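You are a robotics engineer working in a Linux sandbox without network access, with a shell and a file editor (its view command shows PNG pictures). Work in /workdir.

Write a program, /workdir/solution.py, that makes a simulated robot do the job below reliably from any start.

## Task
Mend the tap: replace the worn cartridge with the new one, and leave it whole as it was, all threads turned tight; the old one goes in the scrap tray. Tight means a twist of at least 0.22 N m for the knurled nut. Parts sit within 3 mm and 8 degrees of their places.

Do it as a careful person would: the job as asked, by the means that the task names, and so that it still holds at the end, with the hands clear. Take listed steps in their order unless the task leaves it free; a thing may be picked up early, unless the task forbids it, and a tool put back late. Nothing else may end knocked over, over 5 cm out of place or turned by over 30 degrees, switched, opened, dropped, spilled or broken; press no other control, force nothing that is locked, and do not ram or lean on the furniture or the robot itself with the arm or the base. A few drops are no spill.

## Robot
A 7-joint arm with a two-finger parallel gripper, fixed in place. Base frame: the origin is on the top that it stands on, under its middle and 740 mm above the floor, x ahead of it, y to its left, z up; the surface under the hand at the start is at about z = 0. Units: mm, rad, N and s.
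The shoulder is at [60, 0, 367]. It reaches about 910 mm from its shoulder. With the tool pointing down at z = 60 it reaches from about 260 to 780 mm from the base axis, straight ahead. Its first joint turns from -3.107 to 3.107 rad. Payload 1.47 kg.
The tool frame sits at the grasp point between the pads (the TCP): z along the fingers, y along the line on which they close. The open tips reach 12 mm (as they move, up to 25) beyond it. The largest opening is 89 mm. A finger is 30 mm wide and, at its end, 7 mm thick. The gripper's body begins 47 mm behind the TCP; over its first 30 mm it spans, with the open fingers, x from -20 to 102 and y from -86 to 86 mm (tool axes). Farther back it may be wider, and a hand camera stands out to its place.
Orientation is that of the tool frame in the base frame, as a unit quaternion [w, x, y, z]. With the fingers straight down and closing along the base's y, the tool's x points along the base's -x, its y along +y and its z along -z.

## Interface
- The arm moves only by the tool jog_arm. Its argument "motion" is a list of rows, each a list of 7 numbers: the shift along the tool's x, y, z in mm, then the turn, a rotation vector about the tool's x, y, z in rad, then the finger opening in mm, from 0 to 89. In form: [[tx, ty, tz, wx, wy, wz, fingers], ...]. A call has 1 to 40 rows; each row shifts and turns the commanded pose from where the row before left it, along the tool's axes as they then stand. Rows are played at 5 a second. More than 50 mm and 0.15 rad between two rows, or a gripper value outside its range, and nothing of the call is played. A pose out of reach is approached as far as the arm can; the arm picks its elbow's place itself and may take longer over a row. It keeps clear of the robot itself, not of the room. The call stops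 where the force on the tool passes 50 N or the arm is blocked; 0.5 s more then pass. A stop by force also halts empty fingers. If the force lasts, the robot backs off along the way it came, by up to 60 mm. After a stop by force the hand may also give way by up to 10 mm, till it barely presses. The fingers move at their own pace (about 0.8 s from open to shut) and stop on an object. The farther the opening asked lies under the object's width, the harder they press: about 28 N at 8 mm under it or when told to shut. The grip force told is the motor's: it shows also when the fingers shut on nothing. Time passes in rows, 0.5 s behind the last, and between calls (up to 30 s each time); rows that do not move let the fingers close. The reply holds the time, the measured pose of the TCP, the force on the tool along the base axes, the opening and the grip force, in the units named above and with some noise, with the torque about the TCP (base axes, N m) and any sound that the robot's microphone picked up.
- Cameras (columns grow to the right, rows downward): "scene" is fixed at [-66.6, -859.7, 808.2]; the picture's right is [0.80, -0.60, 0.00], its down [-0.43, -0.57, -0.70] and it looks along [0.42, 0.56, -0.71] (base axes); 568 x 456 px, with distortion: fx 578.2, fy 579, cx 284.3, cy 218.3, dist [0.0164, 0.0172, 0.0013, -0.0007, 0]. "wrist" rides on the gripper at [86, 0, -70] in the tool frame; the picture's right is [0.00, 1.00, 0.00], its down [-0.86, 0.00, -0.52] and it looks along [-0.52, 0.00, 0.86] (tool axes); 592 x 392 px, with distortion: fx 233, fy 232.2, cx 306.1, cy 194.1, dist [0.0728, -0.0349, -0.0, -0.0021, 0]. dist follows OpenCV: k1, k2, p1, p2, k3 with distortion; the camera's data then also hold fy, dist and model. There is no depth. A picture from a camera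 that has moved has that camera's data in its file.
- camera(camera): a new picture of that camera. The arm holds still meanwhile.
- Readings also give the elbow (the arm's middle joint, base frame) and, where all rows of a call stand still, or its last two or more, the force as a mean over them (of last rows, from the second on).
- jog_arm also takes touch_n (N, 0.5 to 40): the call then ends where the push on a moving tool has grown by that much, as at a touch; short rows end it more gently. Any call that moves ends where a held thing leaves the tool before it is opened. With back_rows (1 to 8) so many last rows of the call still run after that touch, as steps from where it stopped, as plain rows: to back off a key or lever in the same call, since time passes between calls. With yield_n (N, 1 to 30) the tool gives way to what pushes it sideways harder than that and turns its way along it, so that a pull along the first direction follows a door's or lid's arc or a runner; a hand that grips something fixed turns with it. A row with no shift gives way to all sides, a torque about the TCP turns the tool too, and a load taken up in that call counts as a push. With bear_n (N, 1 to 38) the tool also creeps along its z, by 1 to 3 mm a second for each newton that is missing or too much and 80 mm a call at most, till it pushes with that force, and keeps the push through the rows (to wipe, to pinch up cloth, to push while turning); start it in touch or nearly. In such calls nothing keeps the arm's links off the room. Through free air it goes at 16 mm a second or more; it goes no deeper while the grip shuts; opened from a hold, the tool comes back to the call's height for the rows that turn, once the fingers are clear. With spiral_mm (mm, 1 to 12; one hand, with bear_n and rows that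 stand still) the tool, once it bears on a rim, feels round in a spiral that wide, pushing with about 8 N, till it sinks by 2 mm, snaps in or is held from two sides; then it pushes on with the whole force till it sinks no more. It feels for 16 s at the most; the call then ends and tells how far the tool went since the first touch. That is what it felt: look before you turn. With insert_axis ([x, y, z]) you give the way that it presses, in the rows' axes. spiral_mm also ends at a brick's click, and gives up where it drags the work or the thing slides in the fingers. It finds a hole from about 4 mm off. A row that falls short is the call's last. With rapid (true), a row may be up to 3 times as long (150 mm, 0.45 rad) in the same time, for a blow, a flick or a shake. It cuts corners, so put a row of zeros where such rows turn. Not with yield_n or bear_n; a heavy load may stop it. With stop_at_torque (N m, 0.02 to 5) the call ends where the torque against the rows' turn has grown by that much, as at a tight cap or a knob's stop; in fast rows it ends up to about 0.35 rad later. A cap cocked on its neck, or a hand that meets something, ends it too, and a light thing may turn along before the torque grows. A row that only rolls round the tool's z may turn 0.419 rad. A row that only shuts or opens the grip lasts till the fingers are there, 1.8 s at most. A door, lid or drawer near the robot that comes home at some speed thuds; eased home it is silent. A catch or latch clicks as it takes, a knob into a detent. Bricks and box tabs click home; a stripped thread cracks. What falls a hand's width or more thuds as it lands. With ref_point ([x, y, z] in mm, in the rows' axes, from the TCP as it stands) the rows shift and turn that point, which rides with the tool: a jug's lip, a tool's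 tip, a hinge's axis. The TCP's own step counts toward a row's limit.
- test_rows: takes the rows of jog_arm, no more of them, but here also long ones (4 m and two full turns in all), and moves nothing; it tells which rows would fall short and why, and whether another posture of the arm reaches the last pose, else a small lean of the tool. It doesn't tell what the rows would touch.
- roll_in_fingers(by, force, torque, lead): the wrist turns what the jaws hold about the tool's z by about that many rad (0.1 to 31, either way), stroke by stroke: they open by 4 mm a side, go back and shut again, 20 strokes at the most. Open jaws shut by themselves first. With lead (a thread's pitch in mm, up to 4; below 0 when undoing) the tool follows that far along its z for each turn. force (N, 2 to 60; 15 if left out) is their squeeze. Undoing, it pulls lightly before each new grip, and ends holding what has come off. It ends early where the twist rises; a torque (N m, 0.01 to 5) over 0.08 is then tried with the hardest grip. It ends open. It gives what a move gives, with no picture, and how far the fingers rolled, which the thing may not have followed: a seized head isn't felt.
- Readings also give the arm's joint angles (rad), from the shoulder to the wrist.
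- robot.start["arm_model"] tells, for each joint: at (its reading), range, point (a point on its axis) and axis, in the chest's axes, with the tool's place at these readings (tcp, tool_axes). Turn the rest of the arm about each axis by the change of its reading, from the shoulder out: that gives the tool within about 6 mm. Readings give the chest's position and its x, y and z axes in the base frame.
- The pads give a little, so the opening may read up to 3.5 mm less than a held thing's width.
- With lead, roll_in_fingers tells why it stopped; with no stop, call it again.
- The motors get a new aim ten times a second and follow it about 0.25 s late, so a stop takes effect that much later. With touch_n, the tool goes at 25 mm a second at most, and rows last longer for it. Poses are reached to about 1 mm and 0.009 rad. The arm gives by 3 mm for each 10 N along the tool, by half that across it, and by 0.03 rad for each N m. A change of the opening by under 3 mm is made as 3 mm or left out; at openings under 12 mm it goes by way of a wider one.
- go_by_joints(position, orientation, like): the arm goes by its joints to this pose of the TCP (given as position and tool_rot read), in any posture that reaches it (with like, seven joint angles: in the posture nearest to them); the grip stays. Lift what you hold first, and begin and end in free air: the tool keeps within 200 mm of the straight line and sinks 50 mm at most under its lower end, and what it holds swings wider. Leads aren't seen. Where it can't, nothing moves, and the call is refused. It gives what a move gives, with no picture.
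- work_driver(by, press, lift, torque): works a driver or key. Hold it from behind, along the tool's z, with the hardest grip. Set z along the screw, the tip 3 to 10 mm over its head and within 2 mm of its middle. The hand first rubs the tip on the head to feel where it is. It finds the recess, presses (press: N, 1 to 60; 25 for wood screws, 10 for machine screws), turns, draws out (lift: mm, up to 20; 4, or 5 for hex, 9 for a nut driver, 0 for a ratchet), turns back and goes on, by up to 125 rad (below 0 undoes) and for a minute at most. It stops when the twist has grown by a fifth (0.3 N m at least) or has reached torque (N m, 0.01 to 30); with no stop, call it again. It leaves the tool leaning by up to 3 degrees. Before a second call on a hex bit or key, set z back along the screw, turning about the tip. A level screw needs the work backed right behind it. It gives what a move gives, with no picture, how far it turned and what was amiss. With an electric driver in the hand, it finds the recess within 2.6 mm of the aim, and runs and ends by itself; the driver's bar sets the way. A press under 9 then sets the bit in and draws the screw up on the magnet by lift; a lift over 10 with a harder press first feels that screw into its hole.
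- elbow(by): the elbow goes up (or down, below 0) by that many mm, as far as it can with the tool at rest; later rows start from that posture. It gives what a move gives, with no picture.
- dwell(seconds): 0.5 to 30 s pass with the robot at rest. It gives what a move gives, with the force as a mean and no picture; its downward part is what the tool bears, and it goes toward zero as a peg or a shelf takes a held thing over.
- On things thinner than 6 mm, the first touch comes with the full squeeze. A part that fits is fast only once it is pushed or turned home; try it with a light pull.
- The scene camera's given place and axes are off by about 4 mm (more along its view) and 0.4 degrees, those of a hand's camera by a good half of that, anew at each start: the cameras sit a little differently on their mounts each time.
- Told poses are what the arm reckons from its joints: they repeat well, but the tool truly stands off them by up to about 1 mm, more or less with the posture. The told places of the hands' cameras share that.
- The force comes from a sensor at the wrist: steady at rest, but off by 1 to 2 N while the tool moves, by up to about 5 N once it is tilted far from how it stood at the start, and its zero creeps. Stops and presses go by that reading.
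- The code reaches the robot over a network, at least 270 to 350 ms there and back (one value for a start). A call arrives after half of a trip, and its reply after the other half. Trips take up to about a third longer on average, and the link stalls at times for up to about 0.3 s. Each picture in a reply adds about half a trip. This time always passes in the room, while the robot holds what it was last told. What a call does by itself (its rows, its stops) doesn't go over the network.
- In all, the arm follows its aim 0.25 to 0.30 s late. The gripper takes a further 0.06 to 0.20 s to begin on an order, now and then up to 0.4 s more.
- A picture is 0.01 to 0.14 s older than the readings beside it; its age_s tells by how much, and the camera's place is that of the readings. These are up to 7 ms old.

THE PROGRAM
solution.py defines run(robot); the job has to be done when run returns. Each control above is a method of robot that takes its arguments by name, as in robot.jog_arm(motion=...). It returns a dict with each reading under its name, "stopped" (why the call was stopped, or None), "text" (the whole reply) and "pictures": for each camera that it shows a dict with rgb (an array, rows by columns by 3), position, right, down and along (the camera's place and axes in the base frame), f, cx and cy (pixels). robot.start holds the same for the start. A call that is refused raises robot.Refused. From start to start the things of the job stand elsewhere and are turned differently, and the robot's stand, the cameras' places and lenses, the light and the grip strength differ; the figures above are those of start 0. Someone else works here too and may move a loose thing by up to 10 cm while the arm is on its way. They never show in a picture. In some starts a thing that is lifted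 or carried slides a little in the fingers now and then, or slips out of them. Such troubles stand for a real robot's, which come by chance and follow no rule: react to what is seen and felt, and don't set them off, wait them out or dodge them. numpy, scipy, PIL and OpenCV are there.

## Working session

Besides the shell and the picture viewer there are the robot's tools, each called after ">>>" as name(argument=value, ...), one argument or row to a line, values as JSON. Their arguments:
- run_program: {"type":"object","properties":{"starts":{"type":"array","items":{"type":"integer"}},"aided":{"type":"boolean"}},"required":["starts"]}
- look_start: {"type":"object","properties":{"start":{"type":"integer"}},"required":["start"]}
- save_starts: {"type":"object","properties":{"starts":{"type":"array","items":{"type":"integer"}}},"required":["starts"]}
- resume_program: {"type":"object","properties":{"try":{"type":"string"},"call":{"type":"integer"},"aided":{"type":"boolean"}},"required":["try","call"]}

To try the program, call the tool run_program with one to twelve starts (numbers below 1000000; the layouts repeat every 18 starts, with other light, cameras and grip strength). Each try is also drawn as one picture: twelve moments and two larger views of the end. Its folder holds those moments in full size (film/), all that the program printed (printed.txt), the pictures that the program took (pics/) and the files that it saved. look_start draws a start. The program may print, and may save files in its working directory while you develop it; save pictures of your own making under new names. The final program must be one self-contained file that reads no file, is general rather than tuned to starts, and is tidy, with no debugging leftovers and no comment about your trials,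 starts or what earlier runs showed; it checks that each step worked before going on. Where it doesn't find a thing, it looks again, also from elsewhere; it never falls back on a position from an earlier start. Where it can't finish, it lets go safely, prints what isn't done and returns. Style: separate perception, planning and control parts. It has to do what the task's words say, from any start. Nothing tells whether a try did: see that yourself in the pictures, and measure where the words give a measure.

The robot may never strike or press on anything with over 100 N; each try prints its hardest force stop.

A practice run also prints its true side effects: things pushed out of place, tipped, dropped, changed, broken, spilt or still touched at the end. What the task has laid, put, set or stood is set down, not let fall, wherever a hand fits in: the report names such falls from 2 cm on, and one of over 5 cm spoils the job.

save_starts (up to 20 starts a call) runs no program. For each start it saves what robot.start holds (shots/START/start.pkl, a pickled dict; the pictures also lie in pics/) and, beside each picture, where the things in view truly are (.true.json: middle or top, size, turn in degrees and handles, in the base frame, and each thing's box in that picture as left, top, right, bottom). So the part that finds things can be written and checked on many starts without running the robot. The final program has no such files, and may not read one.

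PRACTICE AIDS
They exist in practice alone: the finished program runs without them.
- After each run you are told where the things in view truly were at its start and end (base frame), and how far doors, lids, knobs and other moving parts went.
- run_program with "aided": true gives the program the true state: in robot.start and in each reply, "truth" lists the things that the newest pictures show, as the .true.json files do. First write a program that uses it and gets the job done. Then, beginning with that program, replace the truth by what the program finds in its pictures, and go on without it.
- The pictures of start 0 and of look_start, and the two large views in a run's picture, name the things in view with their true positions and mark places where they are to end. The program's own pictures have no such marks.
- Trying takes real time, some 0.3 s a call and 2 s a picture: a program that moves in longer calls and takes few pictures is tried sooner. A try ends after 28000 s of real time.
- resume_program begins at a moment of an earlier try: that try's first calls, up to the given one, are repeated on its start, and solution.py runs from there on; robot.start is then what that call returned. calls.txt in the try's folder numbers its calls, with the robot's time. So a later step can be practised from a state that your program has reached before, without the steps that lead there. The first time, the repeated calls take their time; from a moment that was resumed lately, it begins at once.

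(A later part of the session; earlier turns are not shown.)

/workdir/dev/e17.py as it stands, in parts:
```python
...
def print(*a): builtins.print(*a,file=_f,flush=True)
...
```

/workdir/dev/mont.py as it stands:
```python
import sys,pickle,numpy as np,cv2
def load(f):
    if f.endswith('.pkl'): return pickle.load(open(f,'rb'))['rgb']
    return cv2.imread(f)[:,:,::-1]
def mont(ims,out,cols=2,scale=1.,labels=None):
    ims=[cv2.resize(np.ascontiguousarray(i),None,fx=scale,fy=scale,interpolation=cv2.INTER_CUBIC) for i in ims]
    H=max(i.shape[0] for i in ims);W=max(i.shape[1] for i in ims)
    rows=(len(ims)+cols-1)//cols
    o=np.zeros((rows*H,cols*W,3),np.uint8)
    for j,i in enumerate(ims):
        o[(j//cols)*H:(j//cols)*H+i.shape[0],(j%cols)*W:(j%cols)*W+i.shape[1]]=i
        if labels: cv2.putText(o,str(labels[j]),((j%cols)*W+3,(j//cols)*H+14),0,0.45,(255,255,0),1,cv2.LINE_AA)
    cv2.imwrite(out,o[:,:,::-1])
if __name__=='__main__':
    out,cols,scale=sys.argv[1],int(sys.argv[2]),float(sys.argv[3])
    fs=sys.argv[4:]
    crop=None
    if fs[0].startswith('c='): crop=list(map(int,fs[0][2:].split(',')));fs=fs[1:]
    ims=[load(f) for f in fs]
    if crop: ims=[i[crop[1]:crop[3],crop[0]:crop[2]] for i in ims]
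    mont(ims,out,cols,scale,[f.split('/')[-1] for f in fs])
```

View /tmp/m.png

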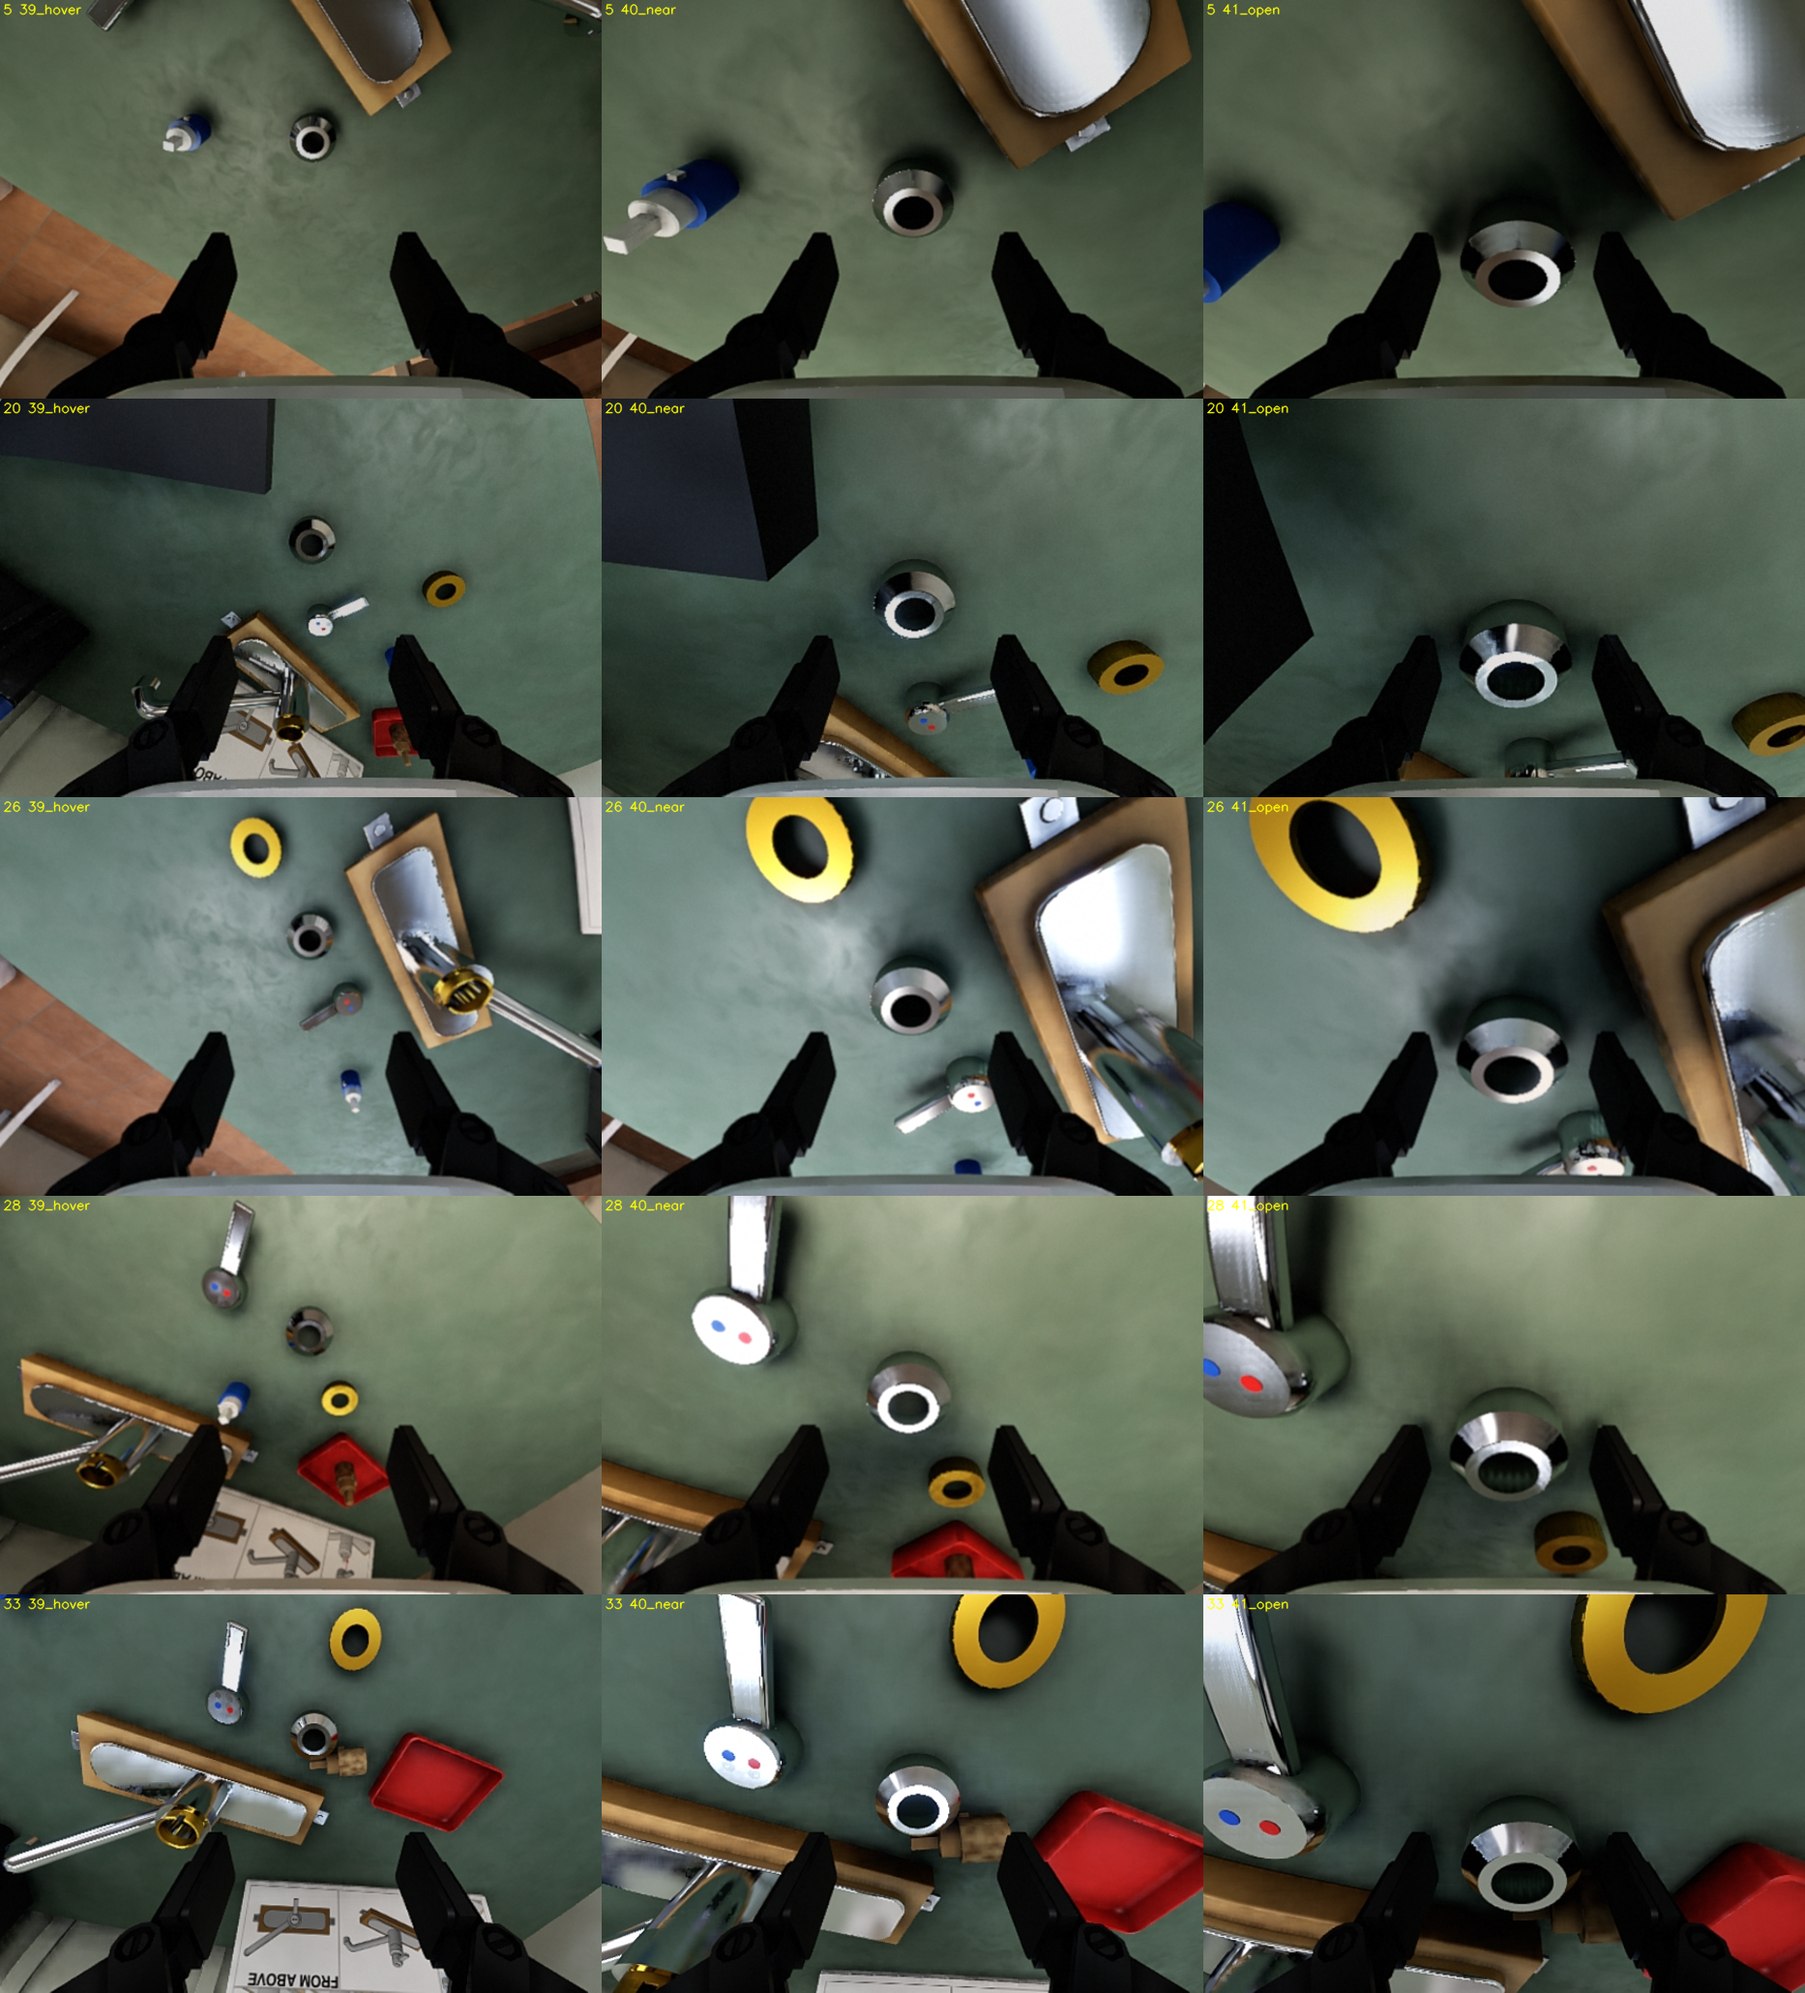

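```bash
cd /workdir; python3 - <<'EOF'
import sys,glob; sys.path.insert(0,'dev')
from mont import *
ims=[];lab=[]
fs=[f'shots/{i}/pics/000_scene.png' for i in (0,6,8,11)]+[f'runs/019_start{r}/01_top.pkl' for r in (5,20,26,28)]+[f'runs/019_start{r}/39_hover.pkl' for r in (20,26,28,22)]
for f in fs:
    im=load(f); b=cv2.GaussianBlur(im.astype(np.float32),(0,0),1.2)+6
    l=np.log(b); g=l[...,1]-(l[...,0]+l[...,2])/2; u=l[...,1]-l[...,0]; v=l[...,1]-l[...,2]
    m=(g>0.12)&(u>0.03)&(v>-0.06)
    o=im.copy(); o[m]=(0.5*o[m]+[0,0,127]).astype(np.uint8)
    m2=(g>0.08)&(u>0.0)&(v>-0.08)&~m
    o[m2]=(0.5*o[m2]+[127,0,127]).astype(np.uint8)
    ims.append(o); lab.append(f[-25:]+' %.2f %.2f %.2f'%(np.median(g[m]),np.median(u[m]),np.median(v[m])))
mont(ims,'/tmp/m.png',4,0.8,lab)
EOF
```

```text
(no output)
```

View /tmp/m.png

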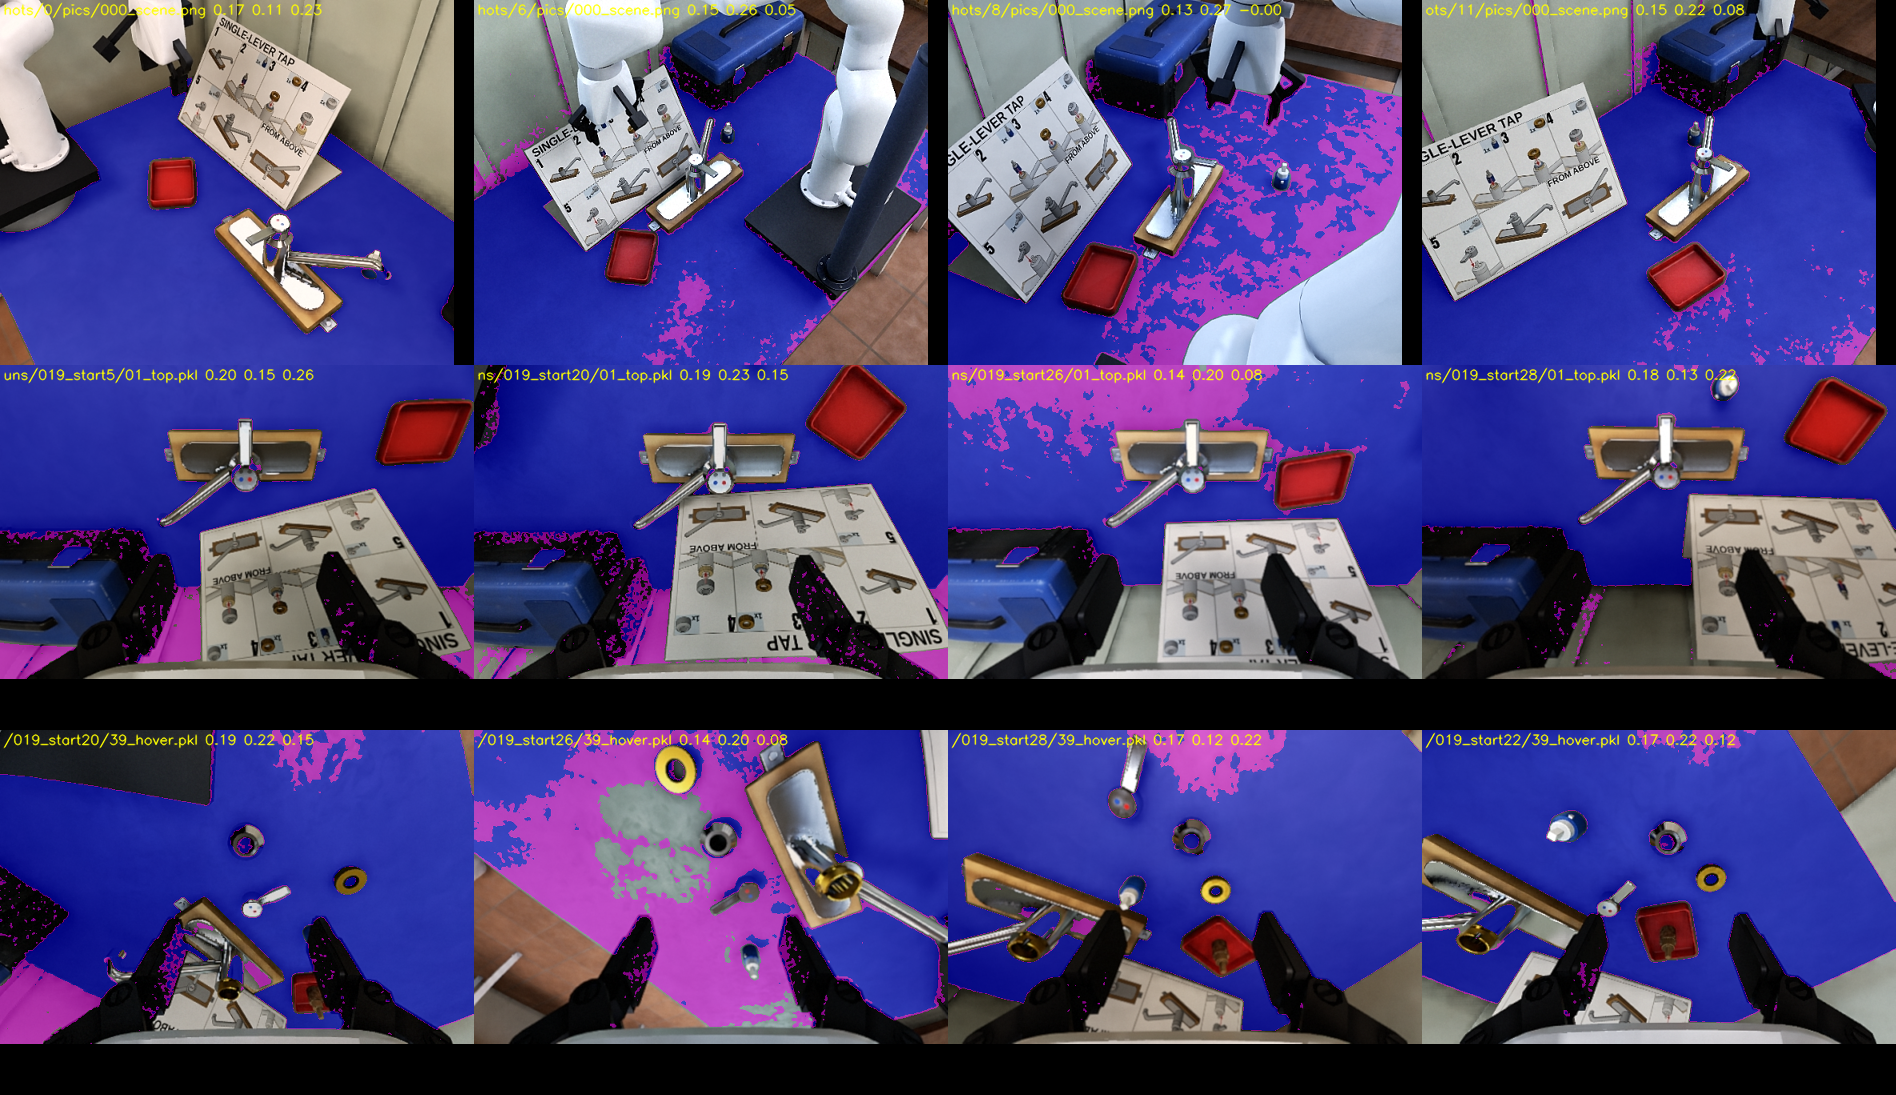

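```bash
mkdir -p /workdir/src; cd /workdir; cat > src/a_head.py <<'EOF'
"""Mend a single-lever tap: swap the worn cartridge for the new one.

Perception finds the tap, the tray and the loose parts, planning chooses places and hand
poses, control moves the arm, and Job strings the steps together and checks each of them.
Lengths are in mm, angles in rad, forces in N, all in the base frame unless said otherwise.
"""
from dataclasses import dataclass, replace
from functools import cached_property

import cv2
import numpy as np
from scipy.optimize import least_squares
from scipy.signal import fftconvolve
from scipy.spatial.transform import Rotation

# ======================================================================================
# The things of the job
# ======================================================================================

UP = np.array([0.0, 0.0, 1.0])
BOARD_HALF = np.array([45.0, 140.0])    # along and across the lever
BOARD_TOP = 24.0
TRAY_HALF = np.array([65.0, 50.0])
TRAY_FLOOR, TRAY_RIM = 4.0, 25.0
DOT_OFFSET, DOT_HEIGHT = 6.0, 31.6      # the blue and the red dot on the handle


@dataclass(frozen=True)
class Part:
    name: str
    radius: float       # of its foot
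    height: float
    width: float        # where the fingers take it
    hold: float         # height of the TCP over its foot when it is held
    home: float         # height of its foot on the tap


HANDLE = Part("handle", 20.0, 32.0, 40.0, 29.5, 122.0)
DOME = Part("dome cover", 26.5, 28.0, 53.0, 27.0, 90.0)
NUT = Part("knurled nut", 23.0, 16.0, 46.0, 26.5, 92.0)
WORN = Part("worn cartridge", 16.5, 66.0, 24.0, 62.0, 72.0)
NEW = replace(WORN, name="new cartridge")


def wrap(angle):
    return (angle + np.pi) % (2 * np.pi) - np.pi


def turn_z(angle):
    return Rotation.from_rotvec([0, 0, angle]).as_matrix()


def turn_y(angle):
    return Rotation.from_rotvec([0, angle, 0]).as_matrix()


@dataclass(frozen=True, eq=False)
class Pose:
    """A frame. A part's origin is the middle of its foot; x runs along its lever or lug."""
    p: np.ndarray
    R: np.ndarray

    @staticmethod
    def upright(x, y, z, yaw=0.0):
        return Pose(np.array([x, y, z], float), turn_z(yaw))

    @property
    def yaw(self):
        return np.arctan2(-self.R[0, 1], self.R[1, 1])

    @property
    def tilt(self):
        return np.arccos(np.clip(self.R[2, 2], -1, 1))

    def at(self, points):
        return np.asarray(points, float) @ self.R.T + self.p

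    def local(self, points):
        return (np.asarray(points, float) - self.p) @ self.R

    def __matmul__(self, other):
        return Pose(self.at(other.p), self.R @ other.R)

    def inverse(self):
        return Pose(-self.p @ self.R, self.R.T)

    def shifted(self, shift):
        return Pose(self.p + shift, self.R)

    def nudged(self, change):
        """Shifted by change[:3] and turned by change[3:], both in its own axes."""
        return self @ Pose(np.asarray(change[:3], float), Rotation.from_rotvec(change[3:]).as_matrix())
EOF
cat > src/b_view.py <<'EOF'


# ======================================================================================
# Perception
# ======================================================================================

class View:
    """One picture with its camera; mount corrects the camera's told place, in its own axes."""

    def __init__(self, picture, mount=np.zeros(6)):
        self.rgb = np.asarray(picture["rgb"], np.float32)
        axes = np.column_stack([picture["right"], picture["down"], picture["along"]])
        self.told = Pose(np.array(picture["position"], float), Rotation.from_matrix(axes).as_matrix())
        self.focal = np.array([picture["f"], picture.get("fy", picture["f"])], float)
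        self.centre = np.array([picture["cx"], picture["cy"]], float)
        self.dist = np.array(picture.get("dist", [0] * 5), float)
        self.camera = self.told.nudged(mount)

    def project(self, points, camera=None):
        """Pixels of points; those outside the lens's cone land far outside the picture."""
        q = (camera or self.camera).local(points)
        depth = np.maximum(q[..., 2], 1e-3)
        x, y = q[..., 0] / depth, q[..., 1] / depth
        r = np.minimum(x * x + y * y, 2.6)
        k1, k2, p1, p2, k3 = self.dist
        gain = 1 + r * (k1 + r * (k2 + r * k3))
        inside = r < 2.6
        u = x * gain + inside * (2 * p1 * x * y + p2 * (r + 2 * x * x))
        v = y * gain + inside * (p1 * (r + 2 * y * y) + 2 * p2 * x * y)
        return np.clip(np.stack([u, v], -1) * self.focal + self.centre, -9999, 9999)

    def rays(self, pixels):
        matrix = np.array([[self.focal[0], 0, self.centre[0]], [0, self.focal[1], self.centre[1]], [0, 0, 1]])
        flat = cv2.undistortPoints(np.asarray(pixels, float).reshape(-1, 1, 2), matrix, self.dist).reshape(-1, 2)
        rays = np.column_stack([flat, np.ones(len(flat))]) @ self.camera.R.T
        return rays / np.linalg.norm(rays, axis=1, keepdims=True)

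    def hit(self, pixels, height):
        rays = self.rays(pixels)
        return self.camera.p + rays * (height - self.camera.p[2]) / np.minimum(rays[:, 2:], -1e-3)

    def shows(self, points, border=2):
        pixels = self.project(points)
        return np.all((pixels > border) & (pixels < np.array(self.rgb.shape[1::-1]) - 1 - border), -1)

    @staticmethod
    def sample(image, pixels, outside=0.0):
        """Interpolated values of an image at a two-dimensional array of pixels."""
        pixels = pixels.astype(np.float32)
        return cv2.remap(np.asarray(image, np.float32), pixels[..., 0], pixels[..., 1], cv2.INTER_LINEAR,
                         borderValue=(outside,) * 3)

    @cached_property
    def log(self):
        return np.log(cv2.GaussianBlur(self.rgb, (0, 0), 0.7) + 6)

    @cached_property
    def grey(self):
        return np.sqrt(self.rgb.mean(-1) + 4)

    @cached_property
    def warm(self):
        """Log ratios red over green and green over blue."""
        return self.log[..., 0] - self.log[..., 1], self.log[..., 1] - self.log[..., 2]

    @cached_property
    def wood(self):
        rg, gb = self.warm
        return (rg > 0.08) & (rg < 0.62) & (gb > 0.22)

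    @cached_property
    def red(self):
        rg, gb = self.warm
        return (rg > 0.7) & (gb < 0.45 * rg)

    @cached_property
    def table(self):
        """Pixels that show the green table top."""
        rg, gb = (cv2.GaussianBlur(ratio, (0, 0), 1.0) for ratio in self.warm)
        green = (gb - rg) / 2
        fits = (rg < 0) & (gb > -0.1) & (self.rgb[..., 1] > 18)
        sure = green[fits & (green > 0.11)]
        if sure.size < 500:
            return np.zeros(green.shape, bool)
        mask = (fits & (green > 0.64 * np.median(sure))).astype(np.uint8)
        return cv2.morphologyEx(mask, cv2.MORPH_OPEN, np.ones((4, 4), np.uint8)) > 0


def level_grid(centre, reach, step, height):
    offsets = np.arange(-round(reach / step), round(reach / step) + 1) * step
    x, y = np.meshgrid(centre[0] + offsets, centre[1] + offsets, indexing="ij")
    return np.stack([x, y, np.full_like(x, height)], -1)


def find_rectangle(view, mask, height, half, hollow, centre, reach, step, hidden=None):
    """Best place for a level rectangle (with a hollow of that half size) that mask shows.

    Returns its pose and the share by which the picture agrees with it.
    """
    grid = level_grid(centre, reach, step, height)
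    seen = view.sample(mask if hidden is None else np.where(hidden, 0.4, mask), view.project(grid), 0.4)
    offsets = level_grid((0, 0), np.hypot(*half) + 30, step, 0)
    best = (None, -1.0)
    yaws = np.radians(np.arange(0, 180, 6))
    for _ in range(2):
        for yaw in yaws:
            local = np.abs(offsets @ turn_z(yaw))[..., :2]
            within = np.all(local < half, -1) & ~np.all(local < hollow, -1)
            around = np.all(local < half + 28, -1) & ~np.all(local < half + 6, -1)
            score = fftconvolve(seen, within / within.sum() - around / around.sum(), "same")
            index = np.unravel_index(score.argmax(), score.shape)
            if score[index] > best[1]:
                best = (Pose.upright(*grid[index][:2], 0, yaw), score[index])
        yaws = best[0].yaw + np.radians([-4, -2, 2, 4])
    return best


def find_board(view, centre=(250, 0), reach=850):
    """The tap's board, roughly; the lever's side is taken to be the one toward the robot."""
    board, score = find_rectangle(view, view.wood, BOARD_TOP - 4, BOARD_HALF, BOARD_HALF - 15, centre, reach, 4.0)
    if score < 0.35:
        return None
    return board if board.R[:, 0] @ board.p < 0 else board @ Pose.upright(0, 0, 0, np.pi)


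def find_tray(view, centre=(250, 0), reach=850, step=5.0, hidden=None):
    tray, score = find_rectangle(view, view.red, 18, TRAY_HALF, np.zeros(2), centre, reach, step, hidden)
    return tray if score > 0.45 else None
EOF
cat > dev/t1.py <<'EOF'
import pickle,json,time,sys
exec(open('src/a_head.py').read()+open('src/b_view.py').read())
for i in map(int,sys.argv[1:]):
    s=pickle.load(open(f'shots/{i}/start.pkl','rb'))
    T={t['name']:t for t in json.load(open(f'shots/{i}/pics/000_scene.true.json'))['things']}
    v=View(s['pictures']['scene']); t=time.time()
    b,sc=find_rectangle(v, v.wood, BOARD_TOP - 4, BOARD_HALF, BOARD_HALF - 15, (250,0), 850, 4.0); b=find_board(v)
    tr,s2=find_rectangle(v, v.red, 18, TRAY_HALF, np.zeros(2), (250,0), 850, 5.)
    d=T['dome cover']
    print(i,(b.p[:2]-d['centre'][:2]).round(),round(np.degrees(wrap(b.yaw-np.radians(d['yaw']-90)))),round(sc,2),'| tray',(tr.p[:2]-T['scrap']['top'][:2]).round(),round((np.degrees(tr.yaw)-T['scrap']['yaw']+90)%180-90),round(s2,2),'%.1fs'%(time.time()-t))
EOF
python3 dev/t1.py $(seq 0 17)
```

```text
0 [1. 4.] -2 0.72 | tray [3. 3.] -2 0.94 0.6s
1 [-666.  477.] 172 0.7 | tray [5. 1.] 0 0.97 0.6s
2 [-436. -841.] 31 0.69 | tray [0. 8.] 1 0.98 0.6s
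3 [6. 5.] 0 0.73 | tray [-5.  4.] -1 0.98 0.7s
4 [-5.  2.] -1 0.65 | tray [-1.  0.] -2 0.99 0.6s
5 [ 5. -8.] 0 0.73 | tray [  4. -14.] -3 0.98 0.7s
6 [-11.  16.] 0 0.58 | tray [-5. 13.] -1 0.99 0.7s
7 [  0. -10.] -1 0.72 | tray [ 0. -7.] 0 1.0 0.7s
8 [-8. -7.] 0 0.6 | tray [ 3. -3.] -3 0.99 0.7s
9 [ 1. 14.] -1 0.63 | tray [3. 9.] -1 0.99 0.7s
10 [ 0. 10.] -1 0.57 | tray [-3.  8.] 2 0.99 0.7s
11 [15.  9.] -1 0.66 | tray [13.  6.] 0 1.0 0.7s
12 [ 6. -7.] -2 0.66 | tray [ 9. -4.] 1 0.98 0.6s
13 [-385.  329.] -177 0.63 | tray [-2. -2.] -1 0.98 0.6s
14 [-4.  6.] 1 0.64 | tray [-5.  5.] -5 0.82 0.6s
15 [ 1. 12.] -2 0.58 | tray [6. 9.] 0 0.99 0.6s
16 [  0. -10.] -3 0.54 | tray [ -2. -14.] 1 0.96 0.6s
17 [-1.  0.] 1 0.6 | tray [ 1. -3.] 0 0.99 0.6s
```

```bash
cd /workdir; python3 - <<'EOF'
s=open('src/b_view.py').read()
old=s[s.index("def find_rectangle"):]
new='''def find_rectangle(view, mask, height, half, hollow, centre, reach, step):
    """Best place on the table for a level rectangle (with a hollow) that mask shows, and its score."""
    grid = level_grid(centre, reach, step, height)
    pixels = view.project(grid)
    seen, table = view.sample(mask, pixels), view.sample(view.table, pixels)
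    offsets = level_grid((0, 0), np.hypot(*half) + 30, step, 0)
    best = (None, -np.inf)
    yaws = np.radians(np.arange(0, 180, 6))
    for _ in range(2):
        for yaw in yaws:
            local = np.abs(offsets @ turn_z(yaw))[..., :2]
            whole = np.all(local < half, -1)
            within = whole & ~np.all(local < hollow, -1)
            around = np.all(local < half + 28, -1) & ~np.all(local < half + 6, -1)
            around = around / around.sum()
            score = (fftconvolve(seen, within / within.sum() - around, "same")
                     + 0.6 * fftconvolve(table, around - whole / whole.sum(), "same"))
            index = np.unravel_index(score.argmax(), score.shape)
            if score[index] > best[1]:
                best = (Pose.upright(*grid[index][:2], 0, yaw), score[index])
        yaws = best[0].yaw + np.radians([-4, -2, 2, 4])
    return best


def find_board(view, centre=(250, 0), reach=850):
    """The tap's board, roughly; the lever's side is taken to be the one toward the robot."""
    board, score = find_rectangle(view, view.wood, BOARD_TOP - 4, BOARD_HALF, BOARD_HALF - 15, centre, reach, 4.0)
    if score < 0.6:
        return None
    return board if board.R[:, 0] @ board.p < 0 else board @ Pose.upright(0, 0, 0, np.pi)


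def find_tray(view, centre=(250, 0), reach=850, step=5.0):
    tray, score = find_rectangle(view, view.red, 18, TRAY_HALF, np.zeros(2), centre, reach, step)
    return tray if score > 0.85 else None
'''
open('src/b_view.py','w').write(s.replace(old,new))
EOF
python3 dev/t1.py $(seq 0 17)
```

```text
0 [1. 4.] -2 1.16 | tray [3. 3.] -2 1.43 0.8s
1 [14.  1.] 0 1.05 | tray [5. 1.] 0 1.45 0.8s
2 [-4. 11.] -1 0.94 | tray [0. 8.] -3 1.49 0.9s
3 [2. 9.] 0 1.12 | tray [-5.  9.] -1 1.53 0.9s
4 [-5.  6.] -1 1.11 | tray [-1.  0.] 0 1.53 0.9s
5 [ 1. -8.] 0 1.18 | tray [  4. -14.] -3 1.53 0.8s
6 [-11.  16.] 0 0.91 | tray [-5. 13.] -1 1.43 0.9s
7 [ 0. -6.] -1 1.06 | tray [ 0. -7.] 0 1.55 1.0s
8 [ -8. -11.] 0 1.02 | tray [ 3. -3.] 1 1.5 0.9s
9 [ 1. 14.] -1 1.03 | tray [3. 9.] 1 1.53 0.8s
10 [ 0. 14.] -1 0.93 | tray [-3.  8.] 2 1.54 0.8s
11 [15. 13.] -1 1.12 | tray [13.  6.] 0 1.54 0.8s
12 [10. -3.] -2 1.03 | tray [ 9. -4.] -1 1.52 0.9s
13 [-301.  417.] -179 0.99 | tray [-2. -2.] -3 1.5 0.8s
14 [-12.  -2.] 1 1.04 | tray [ 0. 10.] -5 1.18 0.8s
15 [-3. 12.] -2 0.98 | tray [6. 4.] 0 1.5 0.8s
16 [ 0. -6.] -3 0.89 | tray [ -2. -14.] 1 1.46 0.8s
17 [-1.  0.] 1 1.09 | tray [-4. -3.] 2 1.55 0.8s
```

```bash
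cd /workdir; python3 - <<'EOF'
import pickle,sys; sys.path.insert(0,'dev')
from mont import mont
exec(open('src/a_head.py').read()+open('src/b_view.py').read())
ims=[]
for i in (13,16,14):
    s=pickle.load(open(f'shots/{i}/start.pkl','rb')); v=View(s['pictures']['scene'])
    o=v.rgb.astype(np.uint8).copy(); ims.append(o.copy()); o[v.wood]=(255,255,0); o[v.red]=(255,0,255); ims.append(o)
mont(ims,'/tmp/m.png',4,0.8)
EOF
```

```text
(no output)
```

View /tmp/m.png

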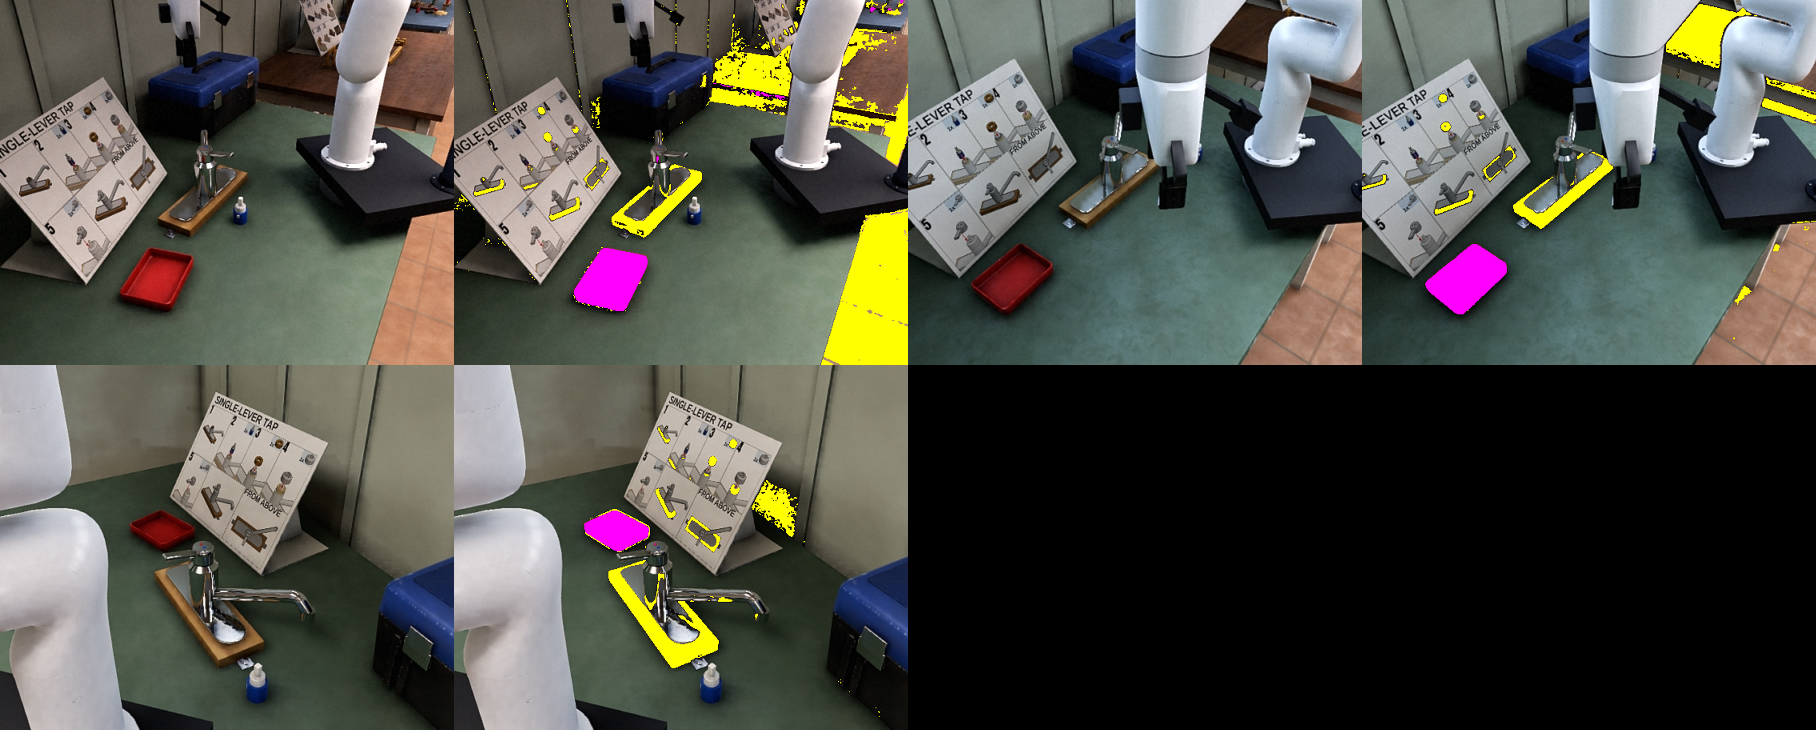

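```bash
cd /workdir; python3 - <<'EOF'
s=open('src/b_view.py').read()
s=s.replace("""            around = around / around.sum()
            score = (fftconvolve(seen, within / within.sum() - around, "same")
""","""            core = np.all(local < hollow - 6, -1)
            around = around / around.sum()
            score = (fftconvolve(seen, within / within.sum() - around - 0.7 * core / max(core.sum(), 1), "same")
""")
open('src/b_view.py','w').write(s)
EOF
python3 dev/t1.py $(seq 0 17)
```

```text
0 [1. 4.] -2 1.1 | tray [3. 3.] -2 1.43 0.8s
1 [6. 1.] 0 0.98 | tray [5. 1.] 0 1.45 0.9s
2 [0. 7.] -1 0.86 | tray [0. 8.] -3 1.49 0.8s
3 [2. 9.] 0 1.07 | tray [-5.  9.] -1 1.53 0.8s
4 [-5.  2.] -1 1.04 | tray [-1.  0.] 0 1.53 0.8s
5 [ 1. -8.] 0 1.12 | tray [  4. -14.] -3 1.53 0.8s
6 [-11.  16.] 0 0.91 | tray [-5. 13.] -1 1.43 0.8s
7 [ 0. -6.] -1 1.03 | tray [ 0. -7.] 0 1.55 0.9s
8 [ -4. -11.] 0 0.99 | tray [ 3. -3.] 1 1.5 0.8s
9 [ 5. 10.] 1 0.91 | tray [3. 9.] 1 1.53 0.8s
10 [ 0. 10.] -1 0.9 | tray [-3.  8.] 2 1.54 0.8s
11 [15. 13.] -1 1.09 | tray [13.  6.] 0 1.54 0.9s
12 [ 6. -7.] 0 0.98 | tray [ 9. -4.] -1 1.52 0.9s
13 [-5. -3.] -1 0.87 | tray [-2. -2.] -3 1.5 0.8s
14 [-4.  6.] 1 0.94 | tray [ 0. 10.] -5 1.18 0.8s
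15 [1. 8.] 0 0.86 | tray [6. 4.] 0 1.5 0.9s
16 [  0. -14.] -1 0.78 | tray [ -2. -14.] 1 1.46 0.9s
17 [-1.  0.] 1 1.06 | tray [-4. -3.] 2 1.55 0.9s
```

```bash
cd /workdir; python3 - <<'EOF'
s=open('src/a_head.py').read()
s=s.replace('''    @staticmethod
    def upright(x, y, z, yaw=0.0):
        return Pose(np.array([x, y, z], float), turn_z(yaw))

    @property
    def yaw(self):
        return np.arctan2(-self.R[0, 1], self.R[1, 1])
''','''    @staticmethod
    def of(x, y, z, yaw=0.0, pitch=0.0):
        return Pose(np.array([x, y, z], float), turn_z(yaw) @ turn_y(pitch))

    @property
    def yaw(self):
        return np.arctan2(-self.R[0, 1], self.R[1, 1])

    @property
    def pitch(self):
        return np.arctan2(-self.R[2, 0], self.R[2, 2])
''').replace('''    """A frame. A part's origin is the middle of its foot; x runs along its lever or lug."""''','''    """A frame.

    A part's origin is the middle of its foot, z its axis, and x runs along its lever or lug.
    The hand's origin is the TCP, x points to its camera and z from the fingers to the wrist.
    """''')
open('src/a_head.py','w').write(s)
s=open('src/b_view.py').read().replace('Pose.upright','Pose.of'); open('src/b_view.py','w').write(s)
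EOF
cat > src/e_arm.py <<'EOF'


# ======================================================================================
# Control
# ======================================================================================

FLIP = np.array([1.0, -1.0, -1.0])      # between the hand's axes and the robot's tool axes


class Trouble(Exception):
    """A step did not work."""


class Dropped(Trouble):
    """The held part has left the fingers."""


class Arm:
    """Moves the hand between poses, and notices when it is stopped or loses what it holds."""

    def __init__(self, robot):
        self.robot = robot
        self.opening = 89.0
        self.holding = None
        self.mount = np.zeros(6)
        self.sounds = []
        self._note(robot.start)

    def _note(self, reply):
        w, x, y, z = reply["tool_rot"]
        self.pose = Pose(np.array(reply["position"], float), Rotation.from_quat([x, y, z, w]).as_matrix() * FLIP)
        self.gap = reply["finger_gap"]
        self.roll = reply["joint angles"][6]
        self.force = np.array(reply.get("mean force", reply["contact_force"]), float)
        self.stopped = reply["stopped"] or ""
        if reply.get("heard"):
            self.sounds.append(str(reply["heard"]))
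        if self.holding and ("left the tool" in self.stopped or self.gap < 0.3 * self.holding.width):
            part, self.holding = self.holding, None
            raise Dropped(f"the {part.name} slipped out of the fingers")
        return self.stopped

    def heard(self, sound):
        """Whether that sound came since the last time of asking."""
        sounds, self.sounds = self.sounds, []
        return any(sound in text for text in sounds)

    def look(self, camera="wrist"):
        picture = self.robot.camera(camera=camera)["pictures"][camera]
        return View(picture, self.mount) if camera == "wrist" else View(picture)

    def _rows(self, poses):
        rows, before = [], self.pose
        for pose in poses:
            step = before.inverse() @ pose
            turn = Rotation.from_matrix(step.R).as_rotvec()
            rows.append([*map(float, step.p * FLIP), *map(float, turn * FLIP), self.opening])
            before = pose
        return rows

    def _play(self, rows, **options):
        for first in range(0, len(rows), 40):
            if self._note(self.robot.jog_arm(motion=rows[first:first + 40], **options)):
                break
        return self.stopped

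    def _still(self, count=1):
        return [[0, 0, 0, 0, 0, 0, self.opening]] * count

    def follow(self, poses, **options):
        """Goes through the poses and comes to rest; returns why it was stopped, if it was."""
        return self._play(self._rows(poses) + self._still(), **options)

    def reaches(self, poses):
        sparse = poses[::-1][::int(np.ceil(len(poses) / 30))][::-1]
        return not self.robot.test_rows(motion=self._rows(sparse)).get("would fall short")

    def move(self, goal, step=30.0, **options):
        return self.follow(line(self.pose, goal, step), **options)

    def rise(self, height, step=30.0):
        if height > self.pose.p[2]:
            self.move(self.pose.shifted(UP * (height - self.pose.p[2])), step)

    def settle(self, goal, tolerance=0.35):
        """Creeps the last bit onto a pose."""
        for _ in range(6):
            miss = goal.p - self.pose.p
            if np.hypot(*miss[:2]) < tolerance and abs(miss[2]) < 1.0 and abs(wrap(goal.yaw - self.pose.yaw)) < 0.012:
                break
            self.move(goal)

    def fingers(self, opening):
        self.opening = float(opening)
        self._play(self._still())
EOF
cat > src/d_plan.py <<'EOF'


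# ======================================================================================
# Planning
# ======================================================================================

SHOULDER = np.array([60.0, 0.0, 367.0])


def heading(point):
    return np.arctan2(point[1] - SHOULDER[1], point[0] - SHOULDER[0])


def wrist_roll(hand):
    """About where the last joint stands for a hand pose."""
    return wrap(heading(hand.p) - hand.yaw)


def line(start, goal, step, turn=None):
    """Poses on the straight way; turn is the change of yaw, the shortest if left out."""
    turn = wrap(goal.yaw - start.yaw) if turn is None else turn
    lean = goal.pitch - start.pitch
    count = int(np.ceil(max(np.linalg.norm(goal.p - start.p) / step, (abs(turn) + abs(lean)) / 0.125, 1)))
    return [Pose.of(*(start.p + share * (goal.p - start.p)), start.yaw + share * turn, start.pitch + share * lean)
            for share in np.arange(1, count + 1) / count]


def turn_toward(start, roll, goal):
    """The change of yaw to the goal that leaves the last joint within its range."""
    rough = wrap(heading(goal.p) - heading(start.p)) + roll - wrist_roll(goal)
    return rough + wrap(goal.yaw - start.yaw - rough)


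def within_reach(point, near=290.0, far=630.0):
    """The point, shifted toward or from the arm's axis into its easy range."""
    offset = np.append(point[:2] - SHOULDER[:2], 0)
    radius = np.linalg.norm(offset)
    return point + offset * (np.clip(radius, near, far) / radius - 1)
EOF
cat > dev/hook.py <<'EOF'


import builtins as _b, pickle as _pk, sys as _sys
_log = open('log.txt', 'w')
def print(*a): _b.print(*a, file=_log, flush=True)
_count = [0]
def _look(self, camera='wrist'):
    rep = self.robot.camera(camera=camera); pic = rep['pictures'][camera]
    f = _sys._getframe(1); tag = f.f_code.co_name
    if tag in ('look', '<listcomp>'): tag = f.f_back.f_code.co_name
    _count[0] += 1
    d = dict(pic); d.update(hand=(self.pose.p, self.pose.R), truth=rep.get('truth'), mount=self.mount, gap=self.gap, holding=self.holding and self.holding.name)
    _pk.dump(d, open('%03d_%s.pkl' % (_count[0], tag), 'wb'))
    v = View(pic, self.mount) if camera == 'wrist' else View(pic)
    v.truth = {t['name']: t for t in rep.get('truth') or []}; v.number = _count[0]
    return v
Arm.look = _look
EOF
cat > dev/e18.py <<'EOF'
def run(robot):
    arm=Arm(robot); scene=View(robot.start['pictures']['scene']); tap=find_board(scene)
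    _pk.dump(robot.start,open('start.pkl','wb'))
    side=np.sign(wrist_roll(tap)); arm.rise(345)
    for x,y,z,w in ((20,0,345,0),(60,130*side,345,1.3),(90,-130*side,345,2.4),(0,0,250,1.4),(0,0,195,0)):
        p=tap.at([x,y,z])
        if z>300: p=within_reach(p)
        g=Pose.of(*p,tap.yaw+side*w)
        if z<300: arm.follow(line(arm.pose,g.shifted(UP*(arm.pose.p[2]-z)),35,turn_toward(arm.pose,arm.roll,g)))
        print(arm.follow(line(arm.pose,g,35,turn_toward(arm.pose,arm.roll,g))),arm.pose.p-g.p,arm.roll,wrist_roll(g)); v=arm.look()
    t=v.truth['tap handle']; phi=np.radians(t['yaw']-90); c=v.truth['dome cover']['centre']
    g=Pose.of(c[0],c[1],152,phi); arm.opening=70.; arm.move(g); arm.settle(g); arm.look(); arm.fingers(0); arm.follow([arm.pose]); print('grip',arm.pose.p,arm.force); arm.look(); arm.fingers(89)
    for w in (0,1.57):
        g=Pose.of(c[0],c[1],200,phi+side*w); arm.rise(200); arm.move(g)
        if w: 
            g=g.shifted(UP*(172-200)); arm.move(g); arm.look()
    arm.rise(220)
EOF
cat src/a_head.py src/b_view.py src/d_plan.py src/e_arm.py dev/hook.py dev/e18.py > solution.py
```

```text
(no output)
```

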